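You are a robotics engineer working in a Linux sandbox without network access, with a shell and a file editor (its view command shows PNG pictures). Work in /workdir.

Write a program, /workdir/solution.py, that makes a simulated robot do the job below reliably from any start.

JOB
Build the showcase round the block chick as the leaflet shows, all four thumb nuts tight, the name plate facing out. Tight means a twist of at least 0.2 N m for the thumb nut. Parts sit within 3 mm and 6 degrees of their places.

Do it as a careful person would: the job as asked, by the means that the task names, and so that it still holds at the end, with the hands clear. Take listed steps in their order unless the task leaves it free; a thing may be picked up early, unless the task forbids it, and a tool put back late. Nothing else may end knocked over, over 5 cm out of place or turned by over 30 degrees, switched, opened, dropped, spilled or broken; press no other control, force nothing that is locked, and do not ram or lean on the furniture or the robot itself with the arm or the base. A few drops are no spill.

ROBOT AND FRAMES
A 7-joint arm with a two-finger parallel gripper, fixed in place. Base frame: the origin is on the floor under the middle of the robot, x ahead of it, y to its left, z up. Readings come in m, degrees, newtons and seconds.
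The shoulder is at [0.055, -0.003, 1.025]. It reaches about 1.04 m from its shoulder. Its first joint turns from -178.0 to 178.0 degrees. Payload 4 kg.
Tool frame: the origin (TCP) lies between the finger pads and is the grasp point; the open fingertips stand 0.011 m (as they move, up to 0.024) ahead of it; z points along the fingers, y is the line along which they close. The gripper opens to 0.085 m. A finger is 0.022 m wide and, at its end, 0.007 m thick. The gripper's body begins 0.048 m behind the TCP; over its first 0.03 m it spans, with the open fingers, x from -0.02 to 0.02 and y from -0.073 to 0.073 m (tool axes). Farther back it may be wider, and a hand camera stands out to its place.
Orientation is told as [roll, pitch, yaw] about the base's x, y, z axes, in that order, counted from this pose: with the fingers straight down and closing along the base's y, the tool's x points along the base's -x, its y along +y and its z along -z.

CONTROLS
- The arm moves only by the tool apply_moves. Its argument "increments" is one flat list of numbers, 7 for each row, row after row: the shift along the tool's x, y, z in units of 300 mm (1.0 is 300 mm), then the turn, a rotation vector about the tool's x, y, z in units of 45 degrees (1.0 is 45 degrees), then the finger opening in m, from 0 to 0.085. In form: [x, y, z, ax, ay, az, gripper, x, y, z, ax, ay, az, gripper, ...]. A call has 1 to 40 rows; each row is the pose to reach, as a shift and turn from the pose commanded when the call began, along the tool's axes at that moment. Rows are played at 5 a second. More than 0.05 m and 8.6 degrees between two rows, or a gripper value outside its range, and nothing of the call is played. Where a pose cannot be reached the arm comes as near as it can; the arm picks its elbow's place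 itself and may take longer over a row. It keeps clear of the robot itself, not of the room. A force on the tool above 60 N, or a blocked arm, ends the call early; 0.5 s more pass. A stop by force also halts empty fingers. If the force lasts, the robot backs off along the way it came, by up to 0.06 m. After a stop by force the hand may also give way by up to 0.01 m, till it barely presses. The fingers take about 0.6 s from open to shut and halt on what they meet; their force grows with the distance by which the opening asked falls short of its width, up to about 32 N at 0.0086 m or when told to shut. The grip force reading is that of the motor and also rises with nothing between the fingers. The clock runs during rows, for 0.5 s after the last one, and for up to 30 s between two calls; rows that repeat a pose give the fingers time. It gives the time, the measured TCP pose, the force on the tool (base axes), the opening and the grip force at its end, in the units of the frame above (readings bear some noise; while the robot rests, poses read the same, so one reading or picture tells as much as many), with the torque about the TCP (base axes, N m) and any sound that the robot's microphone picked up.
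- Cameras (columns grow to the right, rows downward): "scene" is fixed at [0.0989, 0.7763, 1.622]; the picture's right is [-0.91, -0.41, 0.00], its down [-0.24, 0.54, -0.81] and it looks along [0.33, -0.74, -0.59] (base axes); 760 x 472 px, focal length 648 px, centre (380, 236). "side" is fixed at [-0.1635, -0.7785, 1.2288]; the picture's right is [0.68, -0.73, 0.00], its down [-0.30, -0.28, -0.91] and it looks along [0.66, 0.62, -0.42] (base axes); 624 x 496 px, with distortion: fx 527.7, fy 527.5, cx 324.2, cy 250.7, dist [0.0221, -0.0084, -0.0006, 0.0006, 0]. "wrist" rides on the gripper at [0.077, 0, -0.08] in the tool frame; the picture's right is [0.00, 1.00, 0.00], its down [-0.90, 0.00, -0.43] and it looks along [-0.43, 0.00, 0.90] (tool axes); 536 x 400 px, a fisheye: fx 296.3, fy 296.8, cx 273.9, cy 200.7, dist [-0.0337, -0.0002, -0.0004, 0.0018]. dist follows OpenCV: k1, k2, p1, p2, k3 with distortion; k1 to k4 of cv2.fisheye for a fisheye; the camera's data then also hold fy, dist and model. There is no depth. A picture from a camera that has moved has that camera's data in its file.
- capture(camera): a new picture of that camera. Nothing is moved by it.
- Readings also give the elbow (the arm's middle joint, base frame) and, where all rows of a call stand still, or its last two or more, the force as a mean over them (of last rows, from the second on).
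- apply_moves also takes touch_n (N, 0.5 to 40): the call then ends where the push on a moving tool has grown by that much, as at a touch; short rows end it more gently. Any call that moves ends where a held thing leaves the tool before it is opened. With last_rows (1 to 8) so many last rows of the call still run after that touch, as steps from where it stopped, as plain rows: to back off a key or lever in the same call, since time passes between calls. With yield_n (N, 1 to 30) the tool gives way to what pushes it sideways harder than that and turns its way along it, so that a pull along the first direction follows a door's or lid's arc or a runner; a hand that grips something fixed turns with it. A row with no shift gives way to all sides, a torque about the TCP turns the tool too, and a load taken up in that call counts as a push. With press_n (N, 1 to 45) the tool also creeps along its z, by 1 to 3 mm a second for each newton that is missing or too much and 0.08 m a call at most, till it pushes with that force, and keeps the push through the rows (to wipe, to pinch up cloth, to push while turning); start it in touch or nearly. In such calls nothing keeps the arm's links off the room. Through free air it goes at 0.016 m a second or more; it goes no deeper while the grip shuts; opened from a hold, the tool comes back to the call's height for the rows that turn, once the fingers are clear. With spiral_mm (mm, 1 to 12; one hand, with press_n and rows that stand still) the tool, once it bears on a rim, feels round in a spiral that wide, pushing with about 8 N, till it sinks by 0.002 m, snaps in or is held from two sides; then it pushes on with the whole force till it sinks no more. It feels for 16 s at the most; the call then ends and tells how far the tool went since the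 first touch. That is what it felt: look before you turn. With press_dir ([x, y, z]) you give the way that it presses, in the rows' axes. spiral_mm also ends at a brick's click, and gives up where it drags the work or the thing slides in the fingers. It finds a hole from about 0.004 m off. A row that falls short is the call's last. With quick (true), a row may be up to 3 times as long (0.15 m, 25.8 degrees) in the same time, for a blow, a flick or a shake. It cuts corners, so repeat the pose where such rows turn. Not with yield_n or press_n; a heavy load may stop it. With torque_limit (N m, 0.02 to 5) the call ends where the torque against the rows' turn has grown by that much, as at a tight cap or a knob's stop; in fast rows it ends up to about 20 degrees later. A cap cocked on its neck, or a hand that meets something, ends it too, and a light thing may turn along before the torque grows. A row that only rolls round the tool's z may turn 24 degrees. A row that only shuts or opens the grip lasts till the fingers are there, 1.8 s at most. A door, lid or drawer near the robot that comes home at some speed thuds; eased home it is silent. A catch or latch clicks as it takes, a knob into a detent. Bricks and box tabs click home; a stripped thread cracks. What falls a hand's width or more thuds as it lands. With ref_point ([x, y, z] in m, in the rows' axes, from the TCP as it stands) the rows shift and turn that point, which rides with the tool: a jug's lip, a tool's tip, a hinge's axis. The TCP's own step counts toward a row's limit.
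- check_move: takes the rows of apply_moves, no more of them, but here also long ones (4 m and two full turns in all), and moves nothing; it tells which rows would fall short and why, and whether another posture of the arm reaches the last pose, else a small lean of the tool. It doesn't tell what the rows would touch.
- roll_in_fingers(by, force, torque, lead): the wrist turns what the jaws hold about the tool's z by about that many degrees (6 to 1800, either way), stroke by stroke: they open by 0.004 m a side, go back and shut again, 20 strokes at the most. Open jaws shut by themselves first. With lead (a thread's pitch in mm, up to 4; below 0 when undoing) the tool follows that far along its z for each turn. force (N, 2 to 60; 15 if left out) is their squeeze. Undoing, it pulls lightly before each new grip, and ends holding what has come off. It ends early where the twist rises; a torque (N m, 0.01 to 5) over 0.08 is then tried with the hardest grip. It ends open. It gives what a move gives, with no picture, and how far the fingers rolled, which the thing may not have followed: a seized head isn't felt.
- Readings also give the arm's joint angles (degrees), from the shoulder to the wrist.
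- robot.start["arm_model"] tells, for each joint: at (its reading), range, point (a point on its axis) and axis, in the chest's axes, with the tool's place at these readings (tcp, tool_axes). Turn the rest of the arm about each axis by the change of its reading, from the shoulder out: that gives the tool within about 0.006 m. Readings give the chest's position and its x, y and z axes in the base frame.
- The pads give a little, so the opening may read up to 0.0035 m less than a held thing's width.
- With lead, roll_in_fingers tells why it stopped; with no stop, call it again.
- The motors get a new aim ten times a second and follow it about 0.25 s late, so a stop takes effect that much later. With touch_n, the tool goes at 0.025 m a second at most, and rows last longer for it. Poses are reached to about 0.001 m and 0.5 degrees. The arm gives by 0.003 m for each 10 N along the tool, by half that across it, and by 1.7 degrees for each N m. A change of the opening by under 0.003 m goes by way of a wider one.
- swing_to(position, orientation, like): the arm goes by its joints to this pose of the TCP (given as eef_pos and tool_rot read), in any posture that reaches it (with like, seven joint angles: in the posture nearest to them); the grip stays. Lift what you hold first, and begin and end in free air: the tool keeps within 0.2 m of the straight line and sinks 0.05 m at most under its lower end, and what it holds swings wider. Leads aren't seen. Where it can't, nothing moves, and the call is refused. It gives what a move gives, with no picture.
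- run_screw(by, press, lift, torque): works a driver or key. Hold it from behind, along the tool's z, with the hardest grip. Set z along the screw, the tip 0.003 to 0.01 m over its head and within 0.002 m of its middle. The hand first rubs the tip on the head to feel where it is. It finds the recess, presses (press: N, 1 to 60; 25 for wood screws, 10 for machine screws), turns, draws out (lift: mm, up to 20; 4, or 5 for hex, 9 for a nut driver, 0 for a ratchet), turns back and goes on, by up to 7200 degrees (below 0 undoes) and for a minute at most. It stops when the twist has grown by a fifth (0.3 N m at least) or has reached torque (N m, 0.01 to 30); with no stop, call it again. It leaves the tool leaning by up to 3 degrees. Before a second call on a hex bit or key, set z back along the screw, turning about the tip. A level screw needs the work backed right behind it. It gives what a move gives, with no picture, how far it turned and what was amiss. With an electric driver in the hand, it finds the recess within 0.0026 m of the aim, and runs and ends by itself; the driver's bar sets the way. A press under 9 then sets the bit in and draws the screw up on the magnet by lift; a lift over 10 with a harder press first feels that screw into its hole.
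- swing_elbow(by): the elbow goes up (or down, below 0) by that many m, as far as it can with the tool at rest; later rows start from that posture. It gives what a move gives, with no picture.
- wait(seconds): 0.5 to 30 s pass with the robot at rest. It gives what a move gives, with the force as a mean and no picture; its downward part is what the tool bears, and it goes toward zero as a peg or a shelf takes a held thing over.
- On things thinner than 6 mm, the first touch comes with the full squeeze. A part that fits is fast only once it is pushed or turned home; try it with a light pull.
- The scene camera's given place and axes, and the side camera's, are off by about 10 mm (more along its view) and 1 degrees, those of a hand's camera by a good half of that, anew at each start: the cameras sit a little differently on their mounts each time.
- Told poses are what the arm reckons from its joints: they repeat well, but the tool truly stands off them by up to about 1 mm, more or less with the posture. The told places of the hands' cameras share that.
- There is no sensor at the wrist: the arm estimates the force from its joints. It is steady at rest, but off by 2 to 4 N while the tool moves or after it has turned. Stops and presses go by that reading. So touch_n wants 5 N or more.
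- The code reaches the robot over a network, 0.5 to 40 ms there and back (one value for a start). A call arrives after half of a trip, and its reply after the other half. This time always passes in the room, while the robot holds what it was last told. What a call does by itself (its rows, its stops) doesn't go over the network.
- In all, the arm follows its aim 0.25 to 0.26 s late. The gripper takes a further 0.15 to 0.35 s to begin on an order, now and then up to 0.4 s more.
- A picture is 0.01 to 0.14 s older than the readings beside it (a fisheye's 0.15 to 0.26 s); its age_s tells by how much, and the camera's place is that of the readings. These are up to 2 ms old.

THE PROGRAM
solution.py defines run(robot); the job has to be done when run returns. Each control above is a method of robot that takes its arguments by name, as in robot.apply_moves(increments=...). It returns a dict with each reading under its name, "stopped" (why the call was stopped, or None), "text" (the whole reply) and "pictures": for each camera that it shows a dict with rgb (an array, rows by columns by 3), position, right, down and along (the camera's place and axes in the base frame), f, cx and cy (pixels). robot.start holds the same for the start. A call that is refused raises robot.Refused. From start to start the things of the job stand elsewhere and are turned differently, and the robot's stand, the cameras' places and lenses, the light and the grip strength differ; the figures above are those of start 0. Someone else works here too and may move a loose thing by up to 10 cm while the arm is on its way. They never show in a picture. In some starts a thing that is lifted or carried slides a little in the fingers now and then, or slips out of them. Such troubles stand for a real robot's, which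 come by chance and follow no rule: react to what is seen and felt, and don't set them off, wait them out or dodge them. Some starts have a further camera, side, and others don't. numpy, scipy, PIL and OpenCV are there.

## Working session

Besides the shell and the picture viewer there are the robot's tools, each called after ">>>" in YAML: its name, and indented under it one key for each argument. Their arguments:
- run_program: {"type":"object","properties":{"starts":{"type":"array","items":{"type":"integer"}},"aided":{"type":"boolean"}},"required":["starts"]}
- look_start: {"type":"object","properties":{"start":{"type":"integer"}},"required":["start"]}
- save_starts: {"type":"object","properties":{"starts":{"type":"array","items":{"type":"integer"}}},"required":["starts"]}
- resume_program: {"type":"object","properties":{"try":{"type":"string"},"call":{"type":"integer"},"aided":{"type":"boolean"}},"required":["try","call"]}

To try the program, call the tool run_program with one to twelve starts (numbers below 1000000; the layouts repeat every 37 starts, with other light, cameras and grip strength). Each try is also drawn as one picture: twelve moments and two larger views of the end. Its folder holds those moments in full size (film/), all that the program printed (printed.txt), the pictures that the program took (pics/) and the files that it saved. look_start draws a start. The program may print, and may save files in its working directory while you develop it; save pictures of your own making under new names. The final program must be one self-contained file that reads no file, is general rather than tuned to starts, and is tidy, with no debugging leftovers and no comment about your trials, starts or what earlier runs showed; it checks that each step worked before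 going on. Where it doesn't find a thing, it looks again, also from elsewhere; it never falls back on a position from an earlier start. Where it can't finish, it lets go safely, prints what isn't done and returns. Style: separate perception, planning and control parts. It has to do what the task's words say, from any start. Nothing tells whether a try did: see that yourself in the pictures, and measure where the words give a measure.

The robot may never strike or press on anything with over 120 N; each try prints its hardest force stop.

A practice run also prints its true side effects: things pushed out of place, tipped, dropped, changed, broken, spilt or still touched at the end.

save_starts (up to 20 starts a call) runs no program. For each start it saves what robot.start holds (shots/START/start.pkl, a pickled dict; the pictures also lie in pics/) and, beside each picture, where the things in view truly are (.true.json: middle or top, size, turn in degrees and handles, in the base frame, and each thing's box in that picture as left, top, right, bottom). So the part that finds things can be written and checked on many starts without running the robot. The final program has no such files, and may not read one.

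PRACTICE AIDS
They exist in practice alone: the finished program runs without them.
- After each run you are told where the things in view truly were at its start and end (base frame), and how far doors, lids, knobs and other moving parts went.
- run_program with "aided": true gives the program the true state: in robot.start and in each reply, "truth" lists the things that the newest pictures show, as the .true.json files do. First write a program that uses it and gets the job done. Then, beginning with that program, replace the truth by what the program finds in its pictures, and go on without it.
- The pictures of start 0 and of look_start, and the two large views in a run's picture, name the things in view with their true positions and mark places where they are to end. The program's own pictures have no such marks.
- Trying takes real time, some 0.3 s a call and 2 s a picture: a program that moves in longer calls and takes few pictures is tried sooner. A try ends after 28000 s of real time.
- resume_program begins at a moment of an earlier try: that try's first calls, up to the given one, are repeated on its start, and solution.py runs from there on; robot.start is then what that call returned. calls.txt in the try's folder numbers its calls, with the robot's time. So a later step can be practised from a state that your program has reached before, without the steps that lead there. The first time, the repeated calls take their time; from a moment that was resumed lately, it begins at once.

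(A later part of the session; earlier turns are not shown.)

>>> run_program:
  starts: [0,2,5,9,14,17,33,66,108,126,148,210]
  aided: true

```text
start 0: the program ran to its end; ended at 159 s after 98 calls; force stops 0; side effects: none; picture: runs/031_start0/film.png
truly, at the start (base frame, m): showcase base middle [0.485, -0.189, 0.816], turned 7.0 degrees; thrust bearing middle [0.469, -0.358, 0.754], turned 166.0 degrees; red turntable middle [0.38, -0.525, 0.762], turned -90.0 degrees; block chick middle [0.532, -0.373, 0.776], turned 7.0 degrees; showcase lid middle [0.535, -0.505, 0.765], turned -90.0 degrees; slotted post middle [0.37, -0.045, 0.799], turned -90.0 degrees; clear pane middle [0.385, 0.09, 0.797], turned -90.0 degrees; slotted post middle [0.44, -0.045, 0.799], turned -90.0 degrees; clear pane middle [0.445, 0.09, 0.797], turned -90.0 degrees; slotted post middle [0.51, -0.045, 0.799], turned -90.0 degrees; clear pane middle [0.505, 0.09, 0.797], turned -90.0 degrees; slotted post middle [0.58, -0.045, 0.799], turned -90.0 degrees; clear pane middle [0.565, 0.09, 0.797], turned -90.0 degrees; name plate middle [0.585, -0.365, 0.763], turned -90.0 degrees; thumb nut middle [0.297, -0.384, 0.747], turned 74.0 degrees; thumb nut middle [0.289, -0.276, 0.747], turned 69.0 degrees
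truly, at the end (base frame, m): showcase base middle [0.485, -0.189, 0.816], turned 7.0 degrees; thrust bearing middle [0.469, -0.358, 0.754], turned 166.0 degrees; red turntable middle [0.38, -0.525, 0.762], turned -90.0 degrees; block chick middle [0.527, -0.374, 0.776], turned 12.0 degrees; showcase lid middle [0.535, -0.505, 0.765], turned -90.0 degrees; slotted post middle [0.37, -0.045, 0.799], turned -90.0 degrees; clear pane middle [0.385, 0.09, 0.797], turned -90.0 degrees; slotted post middle [0.44, -0.045, 0.799], turned -90.0 degrees; clear pane middle [0.445, 0.09, 0.797], turned -90.0 degrees; slotted post middle [0.51, -0.045, 0.799], turned -90.0 degrees; clear pane middle [0.505, 0.09, 0.797], turned -90.0 degrees; slotted post middle [0.58, -0.045, 0.799], turned -90.0 degrees; clear pane middle [0.565, 0.09, 0.797], turned -90.0 degrees; name plate middle [0.554, -0.339, 0.751], turned -77.0 degrees; thumb nut middle [0.297, -0.384, 0.747], turned 74.0 degrees; thumb nut middle [0.289, -0.276, 0.747], turned 69.0 degrees
name plate: forced; trying again
name plate: forced; trying again
name plate: there is no room to grasp it; trying again
name plate: there is no room to grasp it; trying again
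name plate: there is no room to grasp it; trying again
name plate: there is no room to grasp it; trying again
name plate: there is no room to grasp it; trying again
name plate: there is no room to grasp it; trying again
name plate: there is no room to grasp it; trying again
Stopped: the name plate went wrong 8 times.
Not in place or not tight: bearing, turntable, chick, post, post, post, post, pane, pane, pane, pane, lid, nut, nut, nut, nut, name plate.

start 2: the program ran to its end; ended at 340 s after 218 calls; force stops 0; side effects: none; picture: runs/031_start2/film.png
truly, at the start (base frame, m): showcase base middle [0.499, -0.095, 0.816], turned 101.0 degrees; thrust bearing middle [0.405, -0.27, 0.754], turned 77.0 degrees; red turntable middle [0.387, -0.367, 0.762], turned 93.0 degrees; block chick middle [0.49, -0.25, 0.776], turned -175.0 degrees; showcase lid middle [0.535, -0.405, 0.765], turned -90.0 degrees; slotted post middle [0.37, 0.055, 0.799], turned -90.0 degrees; clear pane middle [0.385, 0.19, 0.797], turned -90.0 degrees; slotted post middle [0.44, 0.055, 0.799], turned -90.0 degrees; clear pane middle [0.445, 0.19, 0.797], turned -90.0 degrees; slotted post middle [0.51, 0.055, 0.799], turned -90.0 degrees; clear pane middle [0.505, 0.19, 0.797], turned -90.0 degrees; slotted post middle [0.58, 0.055, 0.799], turned -90.0 degrees; clear pane middle [0.565, 0.19, 0.797], turned -90.0 degrees; name plate middle [0.585, -0.265, 0.763], turned -90.0 degrees; thumb nut middle [0.387, 0.291, 0.75], turned -16.0 degrees; thumb nut middle [0.294, 0.129, 0.747], turned -14.0 degrees
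truly, at the end (base frame, m): showcase base middle [0.499, -0.095, 0.816], turned 101.0 degrees; thrust bearing middle [0.405, -0.27, 0.754], turned 77.0 degrees; red turntable middle [0.387, -0.367, 0.762], turned 93.0 degrees; block chick middle [0.491, -0.25, 0.776], turned -175.0 degrees; showcase lid middle [0.535, -0.405, 0.765], turned -90.0 degrees; slotted post middle [0.37, 0.055, 0.799], turned -90.0 degrees; clear pane middle [0.385, 0.19, 0.797], turned -90.0 degrees; slotted post middle [0.44, 0.055, 0.799], turned -90.0 degrees; clear pane middle [0.445, 0.19, 0.797], turned -90.0 degrees; slotted post middle [0.51, 0.055, 0.799], turned -90.0 degrees; clear pane middle [0.505, 0.19, 0.797], turned -90.0 degrees; slotted post middle [0.58, 0.055, 0.799], turned -90.0 degrees; clear pane middle [0.565, 0.19, 0.797], turned -90.0 degrees; name plate middle [0.583, -0.079, 0.781], turned 101.0 degrees; thumb nut middle [0.387, 0.291, 0.75], turned -16.0 degrees; thumb nut middle [0.294, 0.129, 0.747], turned -14.0 degrees
name plate: forced; trying again
name plate: it doesn't go into the rack; trying again
name plate: it doesn't go into the rack; trying again
name plate: it doesn't go into the rack; trying again
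name plate: it doesn't go into the rack; trying again
ABORT end

start 5: the program ran to its end; ended at 163 s after 101 calls; force stops 0; side effects: none; picture: runs/031_start5/film.png
truly, at the start (base frame, m): showcase base middle [0.455, 0.402, 0.816], turned 136.0 degrees; thrust bearing middle [0.574, 0.31, 0.754], turned 169.0 degrees; red turntable middle [0.605, 0.074, 0.762], turned -45.0 degrees; block chick middle [0.539, 0.22, 0.776], turned 67.0 degrees; showcase lid middle [0.7, 0.198, 0.765], turned -45.0 degrees; slotted post middle [0.258, 0.407, 0.799], turned -45.0 degrees; clear pane middle [0.173, 0.513, 0.797], turned -45.0 degrees; slotted post middle [0.308, 0.456, 0.799], turned -45.0 degrees; clear pane middle [0.216, 0.555, 0.797], turned -45.0 degrees; slotted post middle [0.357, 0.506, 0.799], turned -45.0 degrees; clear pane middle [0.258, 0.598, 0.797], turned -45.0 degrees; slotted post middle [0.407, 0.555, 0.799], turned -45.0 degrees; clear pane middle [0.301, 0.64, 0.797], turned -45.0 degrees; name plate middle [0.636, 0.332, 0.763], turned -45.0 degrees; thumb nut middle [0.114, 0.51, 0.756], turned -60.0 degrees; thumb nut middle [0.206, 0.419, 0.756], turned 101.0 degrees
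truly, at the end (base frame, m): showcase base middle [0.455, 0.402, 0.816], turned 136.0 degrees; thrust bearing middle [0.574, 0.31, 0.754], turned 169.0 degrees; red turntable middle [0.605, 0.074, 0.762], turned -45.0 degrees; block chick middle [0.539, 0.22, 0.776], turned 67.0 degrees; showcase lid middle [0.7, 0.198, 0.765], turned -45.0 degrees; slotted post middle [0.258, 0.407, 0.799], turned -45.0 degrees; clear pane middle [0.173, 0.513, 0.797], turned -45.0 degrees; slotted post middle [0.308, 0.456, 0.799], turned -45.0 degrees; clear pane middle [0.216, 0.555, 0.797], turned -45.0 degrees; slotted post middle [0.357, 0.506, 0.799], turned -45.0 degrees; clear pane middle [0.258, 0.598, 0.797], turned -45.0 degrees; slotted post middle [0.407, 0.555, 0.799], turned -45.0 degrees; clear pane middle [0.301, 0.64, 0.797], turned -45.0 degrees; name plate middle [0.607, 0.372, 0.753], turned 65.0 degrees; thumb nut middle [0.114, 0.51, 0.756], turned -60.0 degrees; thumb nut middle [0.206, 0.419, 0.756], turned 101.0 degrees
name plate: forced; trying again
name plate: forced; trying again
name plate: there is no room to grasp it; trying again
name plate: there is no room to grasp it; trying again
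name plate: there is no room to grasp it; trying again
name plate: there is no room to grasp it; trying again
name plate: there is no room to grasp it; trying again
name plate: there is no room to grasp it; trying again
name plate: there is no room to grasp it; trying again
Stopped: the name plate went wrong 8 times.
Not in place or not tight: bearing, turntable, chick, post, post, post, post, pane, pane, pane, pane, lid, nut, nut, nut, nut, name plate.

start 9: the program ran to its end; ended at 283 s after 111 calls; force stops 0; side effects: none; picture: runs/031_start9/film.png
truly, at the start (base frame, m): showcase base middle [0.544, 0.382, 0.816], turned -45.0 degrees; thrust bearing middle [0.416, 0.32, 0.754], turned 38.0 degrees; red turntable middle [0.675, 0.074, 0.762], turned -45.0 degrees; block chick middle [0.655, 0.29, 0.776], turned 3.0 degrees; showcase lid middle [0.771, 0.198, 0.765], turned -45.0 degrees; slotted post middle [0.329, 0.407, 0.799], turned -45.0 degrees; clear pane middle [0.244, 0.513, 0.797], turned -45.0 degrees; slotted post middle [0.378, 0.456, 0.799], turned -45.0 degrees; clear pane middle [0.286, 0.555, 0.797], turned -45.0 degrees; slotted post middle [0.428, 0.506, 0.799], turned -45.0 degrees; clear pane middle [0.329, 0.598, 0.797], turned -45.0 degrees; slotted post middle [0.477, 0.555, 0.799], turned -45.0 degrees; clear pane middle [0.371, 0.64, 0.797], turned -45.0 degrees; name plate middle [0.707, 0.332, 0.763], turned -45.0 degrees; thumb nut middle [0.511, 0.123, 0.747], turned -123.0 degrees; thumb nut middle [0.168, 0.462, 0.747], turned -162.0 degrees
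truly, at the end (base frame, m): showcase base middle [0.544, 0.382, 0.816], turned -45.0 degrees; thrust bearing middle [0.416, 0.32, 0.754], turned 38.0 degrees; red turntable middle [0.675, 0.074, 0.762], turned -45.0 degrees; block chick middle [0.655, 0.29, 0.776], turned 3.0 degrees; showcase lid middle [0.771, 0.198, 0.765], turned -45.0 degrees; slotted post middle [0.329, 0.407, 0.799], turned -45.0 degrees; clear pane middle [0.244, 0.513, 0.797], turned -45.0 degrees; slotted post middle [0.378, 0.456, 0.799], turned -45.0 degrees; clear pane middle [0.286, 0.555, 0.797], turned -45.0 degrees; slotted post middle [0.428, 0.506, 0.799], turned -45.0 degrees; clear pane middle [0.329, 0.598, 0.797], turned -45.0 degrees; slotted post middle [0.477, 0.555, 0.799], turned -45.0 degrees; clear pane middle [0.371, 0.64, 0.797], turned -45.0 degrees; name plate middle [0.495, 0.317, 0.777], turned -24.0 degrees; thumb nut middle [0.511, 0.123, 0.747], turned -123.0 degrees; thumb nut middle [0.168, 0.462, 0.747], turned -162.0 degrees
name plate: forced; trying again
name plate: there is no room to grasp it; trying again
name plate: there is no room to grasp it; trying again
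Stopped: the name plate can't be found.
Not in place or not tight: bearing, turntable, chick, post, post, post, post, pane, pane, pane, pane, lid, nut, nut, nut, nut, name plate.

start 14: the program ran to its end; ended at 422 s after 254 calls; force stops 0; side effects: none; picture: runs/031_start14/film.png
truly, at the start (base frame, m): showcase base middle [0.511, 0.396, 0.817], turned -134.0 degrees; thrust bearing middle [0.529, 0.16, 0.754], turned -89.0 degrees; red turntable middle [0.61, 0.076, 0.762], turned 128.0 degrees; block chick middle [0.57, 0.253, 0.776], turned 136.0 degrees; showcase lid middle [0.735, 0.163, 0.765], turned -45.0 degrees; slotted post middle [0.294, 0.372, 0.799], turned -45.0 degrees; clear pane middle [0.209, 0.478, 0.797], turned -45.0 degrees; slotted post middle [0.343, 0.421, 0.799], turned -45.0 degrees; clear pane middle [0.251, 0.52, 0.797], turned -45.0 degrees; slotted post middle [0.393, 0.47, 0.799], turned -45.0 degrees; clear pane middle [0.294, 0.562, 0.797], turned -45.0 degrees; slotted post middle [0.442, 0.52, 0.799], turned -45.0 degrees; clear pane middle [0.336, 0.605, 0.797], turned -45.0 degrees; name plate middle [0.672, 0.298, 0.763], turned -45.0 degrees; thumb nut middle [0.344, 0.226, 0.75], turned -75.0 degrees; thumb nut middle [0.362, 0.334, 0.756], turned -100.0 degrees
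truly, at the end (base frame, m): showcase base middle [0.511, 0.396, 0.817], turned -134.0 degrees; thrust bearing middle [0.529, 0.16, 0.754], turned -89.0 degrees; red turntable middle [0.61, 0.076, 0.762], turned 128.0 degrees; block chick middle [0.57, 0.253, 0.776], turned 136.0 degrees; showcase lid middle [0.735, 0.163, 0.765], turned -45.0 degrees; slotted post middle [0.294, 0.372, 0.799], turned -45.0 degrees; clear pane middle [0.209, 0.478, 0.797], turned -45.0 degrees; slotted post middle [0.343, 0.421, 0.799], turned -45.0 degrees; clear pane middle [0.251, 0.52, 0.797], turned -45.0 degrees; slotted post middle [0.393, 0.47, 0.799], turned -45.0 degrees; clear pane middle [0.294, 0.562, 0.797], turned -45.0 degrees; slotted post middle [0.442, 0.52, 0.799], turned -45.0 degrees; clear pane middle [0.336, 0.605, 0.797], turned -45.0 degrees; name plate middle [0.44, 0.258, 0.751], turned -90.0 degrees; thumb nut middle [0.344, 0.226, 0.75], turned -75.0 degrees; thumb nut middle [0.362, 0.334, 0.756], turned -100.0 degrees
name plate: forced; trying again
name plate: forced; trying again
ABORT time

start 17: the program ran to its end; ended at 129 s after 75 calls; force stops 0; side effects: none; picture: runs/031_start17/film.png
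truly, at the start (base frame, m): showcase base middle [0.502, -0.035, 0.816], turned 169.0 degrees; thrust bearing middle [0.351, -0.177, 0.754], turned 85.0 degrees; red turntable middle [0.373, -0.401, 0.762], turned -142.0 degrees; block chick middle [0.484, -0.215, 0.776], turned -90.0 degrees; showcase lid middle [0.535, -0.355, 0.765], turned -90.0 degrees; slotted post middle [0.37, 0.105, 0.799], turned -90.0 degrees; clear pane middle [0.385, 0.24, 0.797], turned -90.0 degrees; slotted post middle [0.44, 0.105, 0.799], turned -90.0 degrees; clear pane middle [0.445, 0.24, 0.797], turned -90.0 degrees; slotted post middle [0.51, 0.105, 0.799], turned -90.0 degrees; clear pane middle [0.505, 0.24, 0.797], turned -90.0 degrees; slotted post middle [0.58, 0.105, 0.799], turned -90.0 degrees; clear pane middle [0.565, 0.24, 0.797], turned -90.0 degrees; name plate middle [0.585, -0.215, 0.763], turned -90.0 degrees; thumb nut middle [0.289, -0.132, 0.747], turned -127.0 degrees; thumb nut middle [0.428, -0.203, 0.756], turned 29.0 degrees
truly, at the end (base frame, m): showcase base middle [0.502, -0.035, 0.816], turned 169.0 degrees; thrust bearing middle [0.351, -0.177, 0.754], turned 85.0 degrees; red turntable middle [0.373, -0.401, 0.762], turned -142.0 degrees; block chick middle [0.484, -0.215, 0.776], turned -90.0 degrees; showcase lid middle [0.535, -0.355, 0.765], turned -90.0 degrees; slotted post middle [0.37, 0.105, 0.799], turned -90.0 degrees; clear pane middle [0.385, 0.24, 0.797], turned -90.0 degrees; slotted post middle [0.44, 0.105, 0.799], turned -90.0 degrees; clear pane middle [0.445, 0.24, 0.797], turned -90.0 degrees; slotted post middle [0.51, 0.105, 0.799], turned -90.0 degrees; clear pane middle [0.505, 0.24, 0.797], turned -90.0 degrees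; slotted post middle [0.58, 0.105, 0.799], turned -90.0 degrees; clear pane middle [0.565, 0.24, 0.797], turned -90.0 degrees; name plate middle [0.518, 0.049, 0.781], turned 169.0 degrees; thumb nut middle [0.289, -0.132, 0.747], turned -127.0 degrees; thumb nut middle [0.428, -0.203, 0.756], turned 29.0 degrees
name plate: forced; trying again
name plate: forced; trying again
ABORT end

start 33: the program ran to its end; ended at 164 s after 89 calls; force stops 0; side effects: none; picture: runs/031_start33/film.png
truly, at the start (base frame, m): showcase base middle [0.475, 0.488, 0.816], turned 44.0 degrees; thrust bearing middle [0.501, 0.246, 0.754], turned 27.0 degrees; red turntable middle [0.605, 0.145, 0.762], turned -45.0 degrees; block chick middle [0.392, 0.352, 0.776], turned -148.0 degrees; showcase lid middle [0.7, 0.269, 0.765], turned -45.0 degrees; slotted post middle [0.258, 0.477, 0.799], turned -45.0 degrees; clear pane middle [0.173, 0.583, 0.797], turned -45.0 degrees; slotted post middle [0.308, 0.527, 0.799], turned -45.0 degrees; clear pane middle [0.216, 0.626, 0.797], turned -45.0 degrees; slotted post middle [0.357, 0.576, 0.799], turned -45.0 degrees; clear pane middle [0.258, 0.668, 0.797], turned -45.0 degrees; slotted post middle [0.407, 0.626, 0.799], turned -45.0 degrees; clear pane middle [0.301, 0.711, 0.797], turned -45.0 degrees; name plate middle [0.636, 0.403, 0.763], turned -45.0 degrees; thumb nut middle [0.344, 0.429, 0.756], turned 103.0 degrees; thumb nut middle [0.156, 0.535, 0.756], turned 5.0 degrees
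truly, at the end (base frame, m): showcase base middle [0.475, 0.488, 0.816], turned 44.0 degrees; thrust bearing middle [0.501, 0.246, 0.754], turned 27.0 degrees; red turntable middle [0.605, 0.145, 0.762], turned -45.0 degrees; block chick middle [0.392, 0.352, 0.776], turned -148.0 degrees; showcase lid middle [0.7, 0.269, 0.765], turned -45.0 degrees; slotted post middle [0.258, 0.477, 0.799], turned -45.0 degrees; clear pane middle [0.173, 0.583, 0.797], turned -45.0 degrees; slotted post middle [0.308, 0.527, 0.799], turned -45.0 degrees; clear pane middle [0.216, 0.626, 0.797], turned -45.0 degrees; slotted post middle [0.357, 0.576, 0.799], turned -45.0 degrees; clear pane middle [0.258, 0.668, 0.797], turned -45.0 degrees; slotted post middle [0.407, 0.626, 0.799], turned -45.0 degrees; clear pane middle [0.301, 0.711, 0.797], turned -45.0 degrees; name plate middle [0.576, 0.415, 0.763], turned 9.0 degrees; thumb nut middle [0.344, 0.429, 0.756], turned 103.0 degrees; thumb nut middle [0.156, 0.535, 0.756], turned 5.0 degrees
name plate: forced; trying again
name plate: there is no room to grasp it; trying again
name plate: there is no room to grasp it; trying again
name plate: there is no room to grasp it; trying again
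name plate: there is no room to grasp it; trying again
name plate: there is no room to grasp it; trying again
name plate: there is no room to grasp it; trying again
name plate: there is no room to grasp it; trying again
Stopped: the name plate went wrong 8 times.
Not in place or not tight: bearing, turntable, chick, post, post, post, post, pane, pane, pane, pane, lid, nut, nut, nut, nut, name plate.

start 66: the program crashed; ended at 110 s after 66 calls; force stops 0; side effects: none; picture: runs/031_start66/film.png
truly, at the start (base frame, m): showcase base middle [0.544, 0.311, 0.816], turned -45.0 degrees; thrust bearing middle [0.566, 0.102, 0.754], turned -123.0 degrees; red turntable middle [0.675, 0.004, 0.762], turned -45.0 degrees; block chick middle [0.564, -0.005, 0.766], turned -129.0 degrees; showcase lid middle [0.771, 0.127, 0.765], turned -45.0 degrees; slotted post middle [0.329, 0.336, 0.799], turned -45.0 degrees; clear pane middle [0.244, 0.442, 0.797], turned -45.0 degrees; slotted post middle [0.378, 0.385, 0.799], turned -45.0 degrees; clear pane middle [0.286, 0.484, 0.797], turned -45.0 degrees; slotted post middle [0.428, 0.435, 0.799], turned -45.0 degrees; clear pane middle [0.329, 0.527, 0.797], turned -45.0 degrees; slotted post middle [0.477, 0.484, 0.799], turned -45.0 degrees; clear pane middle [0.371, 0.569, 0.797], turned -45.0 degrees; name plate middle [0.707, 0.262, 0.763], turned -45.0 degrees; thumb nut middle [0.637, 0.209, 0.756], turned -141.0 degrees; thumb nut middle [0.391, 0.224, 0.756], turned 154.0 degrees
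truly, at the end (base frame, m): showcase base middle [0.544, 0.311, 0.816], turned -45.0 degrees; thrust bearing middle [0.566, 0.102, 0.754], turned -123.0 degrees; red turntable middle [0.675, 0.004, 0.762], turned -45.0 degrees; block chick middle [0.564, -0.005, 0.766], turned -129.0 degrees; showcase lid middle [0.771, 0.127, 0.765], turned -45.0 degrees; slotted post middle [0.329, 0.336, 0.799], turned -45.0 degrees; clear pane middle [0.244, 0.442, 0.797], turned -45.0 degrees; slotted post middle [0.378, 0.385, 0.799], turned -45.0 degrees; clear pane middle [0.286, 0.484, 0.797], turned -45.0 degrees; slotted post middle [0.428, 0.435, 0.799], turned -45.0 degrees; clear pane middle [0.329, 0.527, 0.797], turned -45.0 degrees; slotted post middle [0.477, 0.484, 0.799], turned -45.0 degrees; clear pane middle [0.371, 0.569, 0.797], turned -45.0 degrees; name plate middle [0.558, 0.253, 0.785], turned -44.0 degrees; thumb nut middle [0.637, 0.209, 0.756], turned -141.0 degrees; thumb nut middle [0.391, 0.224, 0.756], turned 154.0 degrees
name plate: forced; trying again
name plate: forced; trying again
Traceback (most recent call last):
  File "solution.py", line 2379, in run
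    try: _run(_Robot(robot))
         ~~~~^^^^^^^^^^^^^^^
  File "solution.py", line 2257, in run
    builder.build()
    ~~~~~~~~~~~~~^^
  File "solution.py", line 2419, in _dbuild
    self.fill(seat, part); _log("RESULT in")
    ~~~~~~~~~^^^^^^^^^^^^
  File "solution.py", line 2228, in fill
    place, turned = self.persist(part, lambda: self.mount(part, seat))
                    ~~~~~~~~~~~~^^^^^^^^^^^^^^^^^^^^^^^^^^^^^^^^^^^^^^
  File "solution.py", line 2170, in persist
    return action()
  File "solution.py", line 2228, in <lambda>
    place, turned = self.persist(part, lambda: self.mount(part, seat))
                                               ~~~~~~~~~~^^^^^^^^^^^^
  File "solution.py", line 2311, in new
    r = old(self, *a, **k)
  File "solution.py", line 2210, in mount
    self.fetch(part, seat)
    ~~~~~~~~~~^^^^^^^^^^^^
  File "solution.py", line 2021, in fetch
    self.tip_over(part)
    ~~~~~~~~~~~~~^^^^^^
  File "solution.py", line 2311, in new
    r = old(self, *a, **k)
  File "solution.py", line 2311, in new
    r = old(self, *a, **k)
  File "solution.py", line 2002, in tip_over
    arm, (turn, place) = self.arm, turning_places(self.room(part), part)
                                   ~~~~~~~~~~~~~~^^^^^^^^^^^^^^^^^^^^^^^
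  File "solution.py", line 1567, in turning_places
    stay = min(here) < min(there) + 4 and not scene.on_rim(part) and (shape in NUTS or scene.lies_flat(part))
                       ~~~^^^^^^^
ValueError: min() iterable argument is empty

start 108: the program ran to its end; ended at 131 s after 77 calls; force stops 0; side effects: none; picture: runs/031_start108/film.png
truly, at the start (base frame, m): showcase base middle [0.505, -0.065, 0.816], turned -90.0 degrees; thrust bearing middle [0.417, -0.215, 0.754], turned -171.0 degrees; red turntable middle [0.371, -0.37, 0.762], turned 13.0 degrees; block chick middle [0.348, -0.133, 0.776], turned 35.0 degrees; showcase lid middle [0.535, -0.355, 0.765], turned -90.0 degrees; slotted post middle [0.37, 0.105, 0.799], turned -90.0 degrees; clear pane middle [0.385, 0.24, 0.797], turned -90.0 degrees; slotted post middle [0.44, 0.105, 0.799], turned -90.0 degrees; clear pane middle [0.445, 0.24, 0.797], turned -90.0 degrees; slotted post middle [0.51, 0.105, 0.799], turned -90.0 degrees; clear pane middle [0.505, 0.24, 0.797], turned -90.0 degrees; slotted post middle [0.58, 0.105, 0.799], turned -90.0 degrees; clear pane middle [0.565, 0.24, 0.797], turned -90.0 degrees; name plate middle [0.585, -0.215, 0.763], turned -90.0 degrees; thumb nut middle [0.301, -0.02, 0.747], turned -113.0 degrees; thumb nut middle [0.449, 0.05, 0.756], turned -82.0 degrees
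truly, at the end (base frame, m): showcase base middle [0.505, -0.065, 0.816], turned -90.0 degrees; thrust bearing middle [0.417, -0.215, 0.754], turned -171.0 degrees; red turntable middle [0.371, -0.37, 0.762], turned 13.0 degrees; block chick middle [0.348, -0.133, 0.776], turned 35.0 degrees; showcase lid middle [0.535, -0.355, 0.765], turned -90.0 degrees; slotted post middle [0.37, 0.105, 0.799], turned -90.0 degrees; clear pane middle [0.385, 0.24, 0.797], turned -90.0 degrees; slotted post middle [0.44, 0.105, 0.799], turned -90.0 degrees; clear pane middle [0.445, 0.24, 0.797], turned -90.0 degrees; slotted post middle [0.51, 0.105, 0.799], turned -90.0 degrees; clear pane middle [0.505, 0.24, 0.797], turned -90.0 degrees; slotted post middle [0.58, 0.105, 0.799], turned -90.0 degrees; clear pane middle [0.565, 0.24, 0.797], turned -90.0 degrees; name plate middle [0.537, -0.187, 0.772], turned -89.0 degrees; thumb nut middle [0.301, -0.02, 0.747], turned -113.0 degrees; thumb nut middle [0.449, 0.05, 0.756], turned -82.0 degrees
name plate: forced; trying again
name plate: there is no room to grasp it; trying again
name plate: there is no room to grasp it; trying again
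name plate: there is no room to grasp it; trying again
name plate: there is no room to grasp it; trying again
name plate: there is no room to grasp it; trying again
name plate: there is no room to grasp it; trying again
name plate: there is no room to grasp it; trying again
Stopped: the name plate went wrong 8 times.
Not in place or not tight: bearing, turntable, chick, post, post, post, post, pane, pane, pane, pane, lid, nut, nut, nut, nut, name plate.

start 126: the program ran to its end; ended at 178 s after 97 calls; force stops 0; side effects: none; picture: runs/031_start126/film.png
truly, at the start (base frame, m): showcase base middle [0.58, 0.276, 0.816], turned -45.0 degrees; thrust bearing middle [0.554, 0.088, 0.754], turned -19.0 degrees; red turntable middle [0.724, -0.054, 0.762], turned 138.0 degrees; block chick middle [0.416, 0.144, 0.771], turned -77.0 degrees; showcase lid middle [0.806, 0.092, 0.765], turned -45.0 degrees; slotted post middle [0.364, 0.301, 0.799], turned -45.0 degrees; clear pane middle [0.279, 0.407, 0.797], turned -45.0 degrees; slotted post middle [0.414, 0.35, 0.799], turned -45.0 degrees; clear pane middle [0.322, 0.449, 0.797], turned -45.0 degrees; slotted post middle [0.463, 0.4, 0.799], turned -45.0 degrees; clear pane middle [0.364, 0.491, 0.797], turned -45.0 degrees; slotted post middle [0.513, 0.449, 0.799], turned -45.0 degrees; clear pane middle [0.407, 0.534, 0.797], turned -45.0 degrees; name plate middle [0.742, 0.226, 0.763], turned -45.0 degrees; thumb nut middle [0.545, 0.422, 0.756], turned 162.0 degrees; thumb nut middle [0.365, 0.201, 0.747], turned -106.0 degrees
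truly, at the end (base frame, m): showcase base middle [0.58, 0.276, 0.816], turned -45.0 degrees; thrust bearing middle [0.554, 0.088, 0.754], turned -19.0 degrees; red turntable middle [0.724, -0.054, 0.762], turned 138.0 degrees; block chick middle [0.416, 0.144, 0.771], turned -77.0 degrees; showcase lid middle [0.806, 0.092, 0.765], turned -45.0 degrees; slotted post middle [0.364, 0.301, 0.799], turned -45.0 degrees; clear pane middle [0.279, 0.407, 0.797], turned -45.0 degrees; slotted post middle [0.414, 0.35, 0.799], turned -45.0 degrees; clear pane middle [0.322, 0.449, 0.797], turned -45.0 degrees; slotted post middle [0.463, 0.4, 0.799], turned -45.0 degrees; clear pane middle [0.364, 0.491, 0.797], turned -45.0 degrees; slotted post middle [0.513, 0.449, 0.799], turned -45.0 degrees; clear pane middle [0.407, 0.534, 0.797], turned -45.0 degrees; name plate middle [0.519, 0.216, 0.781], turned -45.0 degrees; thumb nut middle [0.545, 0.422, 0.756], turned 162.0 degrees; thumb nut middle [0.365, 0.201, 0.747], turned -106.0 degrees
name plate: forced; trying again
name plate: forced; trying again
ABORT end

start 148: the program ran to its end; ended at 139 s after 77 calls; force stops 0; side effects: none; picture: runs/031_start148/film.png
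truly, at the start (base frame, m): showcase base middle [0.485, -0.189, 0.816], turned 7.0 degrees; thrust bearing middle [0.469, -0.358, 0.754], turned 166.0 degrees; red turntable middle [0.38, -0.525, 0.762], turned -90.0 degrees; block chick middle [0.532, -0.373, 0.776], turned 7.0 degrees; showcase lid middle [0.535, -0.505, 0.765], turned -90.0 degrees; slotted post middle [0.37, -0.045, 0.799], turned -90.0 degrees; clear pane middle [0.385, 0.09, 0.797], turned -90.0 degrees; slotted post middle [0.44, -0.045, 0.799], turned -90.0 degrees; clear pane middle [0.445, 0.09, 0.797], turned -90.0 degrees; slotted post middle [0.51, -0.045, 0.799], turned -90.0 degrees; clear pane middle [0.505, 0.09, 0.797], turned -90.0 degrees; slotted post middle [0.58, -0.045, 0.799], turned -90.0 degrees; clear pane middle [0.565, 0.09, 0.797], turned -90.0 degrees; name plate middle [0.585, -0.365, 0.763], turned -90.0 degrees; thumb nut middle [0.297, -0.384, 0.747], turned 74.0 degrees; thumb nut middle [0.289, -0.276, 0.747], turned 69.0 degrees
truly, at the end (base frame, m): showcase base middle [0.485, -0.189, 0.816], turned 7.0 degrees; thrust bearing middle [0.469, -0.358, 0.754], turned 166.0 degrees; red turntable middle [0.38, -0.525, 0.762], turned -90.0 degrees; block chick middle [0.532, -0.373, 0.776], turned 7.0 degrees; showcase lid middle [0.535, -0.505, 0.765], turned -90.0 degrees; slotted post middle [0.37, -0.045, 0.799], turned -90.0 degrees; clear pane middle [0.385, 0.09, 0.797], turned -90.0 degrees; slotted post middle [0.44, -0.045, 0.799], turned -90.0 degrees; clear pane middle [0.445, 0.09, 0.797], turned -90.0 degrees; slotted post middle [0.51, -0.045, 0.799], turned -90.0 degrees; clear pane middle [0.505, 0.09, 0.797], turned -90.0 degrees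; slotted post middle [0.58, -0.045, 0.799], turned -90.0 degrees; clear pane middle [0.565, 0.09, 0.797], turned -90.0 degrees; name plate middle [0.495, -0.275, 0.781], turned 7.0 degrees; thumb nut middle [0.297, -0.384, 0.747], turned 74.0 degrees; thumb nut middle [0.289, -0.276, 0.747], turned 69.0 degrees
name plate: forced; trying again
name plate: forced; trying again
ABORT end

start 210: the program ran to its end; ended at 167 s after 99 calls; force stops 0; side effects: none; picture: runs/031_start210/film.png
truly, at the start (base frame, m): showcase base middle [0.58, 0.346, 0.816], turned -45.0 degrees; thrust bearing middle [0.579, 0.129, 0.754], turned 39.0 degrees; red turntable middle [0.711, 0.039, 0.762], turned -45.0 degrees; block chick middle [0.69, 0.223, 0.776], turned 47.0 degrees; showcase lid middle [0.806, 0.163, 0.765], turned -45.0 degrees; slotted post middle [0.364, 0.371, 0.799], turned -45.0 degrees; clear pane middle [0.279, 0.477, 0.797], turned -45.0 degrees; slotted post middle [0.414, 0.421, 0.799], turned -45.0 degrees; clear pane middle [0.322, 0.52, 0.797], turned -45.0 degrees; slotted post middle [0.463, 0.47, 0.799], turned -45.0 degrees; clear pane middle [0.364, 0.562, 0.797], turned -45.0 degrees; slotted post middle [0.513, 0.52, 0.799], turned -45.0 degrees; clear pane middle [0.407, 0.605, 0.797], turned -45.0 degrees; name plate middle [0.742, 0.297, 0.763], turned -45.0 degrees; thumb nut middle [0.483, 0.161, 0.75], turned -109.0 degrees; thumb nut middle [0.214, 0.473, 0.756], turned 150.0 degrees
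truly, at the end (base frame, m): showcase base middle [0.58, 0.346, 0.816], turned -45.0 degrees; thrust bearing middle [0.579, 0.129, 0.754], turned 39.0 degrees; red turntable middle [0.711, 0.039, 0.762], turned -45.0 degrees; block chick middle [0.609, 0.194, 0.776], turned 61.0 degrees; showcase lid middle [0.806, 0.163, 0.765], turned -45.0 degrees; slotted post middle [0.364, 0.371, 0.799], turned -45.0 degrees; clear pane middle [0.279, 0.477, 0.797], turned -45.0 degrees; slotted post middle [0.414, 0.421, 0.799], turned -45.0 degrees; clear pane middle [0.322, 0.52, 0.797], turned -45.0 degrees; slotted post middle [0.463, 0.47, 0.799], turned -45.0 degrees; clear pane middle [0.364, 0.562, 0.797], turned -45.0 degrees; slotted post middle [0.513, 0.52, 0.799], turned -45.0 degrees; clear pane middle [0.407, 0.605, 0.797], turned -45.0 degrees; name plate middle [0.666, 0.173, 0.751], turned 78.0 degrees; thumb nut middle [0.483, 0.161, 0.75], turned -109.0 degrees; thumb nut middle [0.214, 0.473, 0.756], turned 150.0 degrees
name plate: forced; trying again
name plate: the fingers didn't shut on it; trying again
name plate: there is no room to grasp it; trying again
name plate: there is no room to grasp it; trying again
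name plate: there is no room to grasp it; trying again
name plate: there is no room to grasp it; trying again
name plate: there is no room to grasp it; trying again
name plate: there is no room to grasp it; trying again
Stopped: the name plate went wrong 8 times.
Not in place or not tight: bearing, turntable, chick, post, post, post, post, pane, pane, pane, pane, lid, nut, nut, nut, nut, name plate.
```

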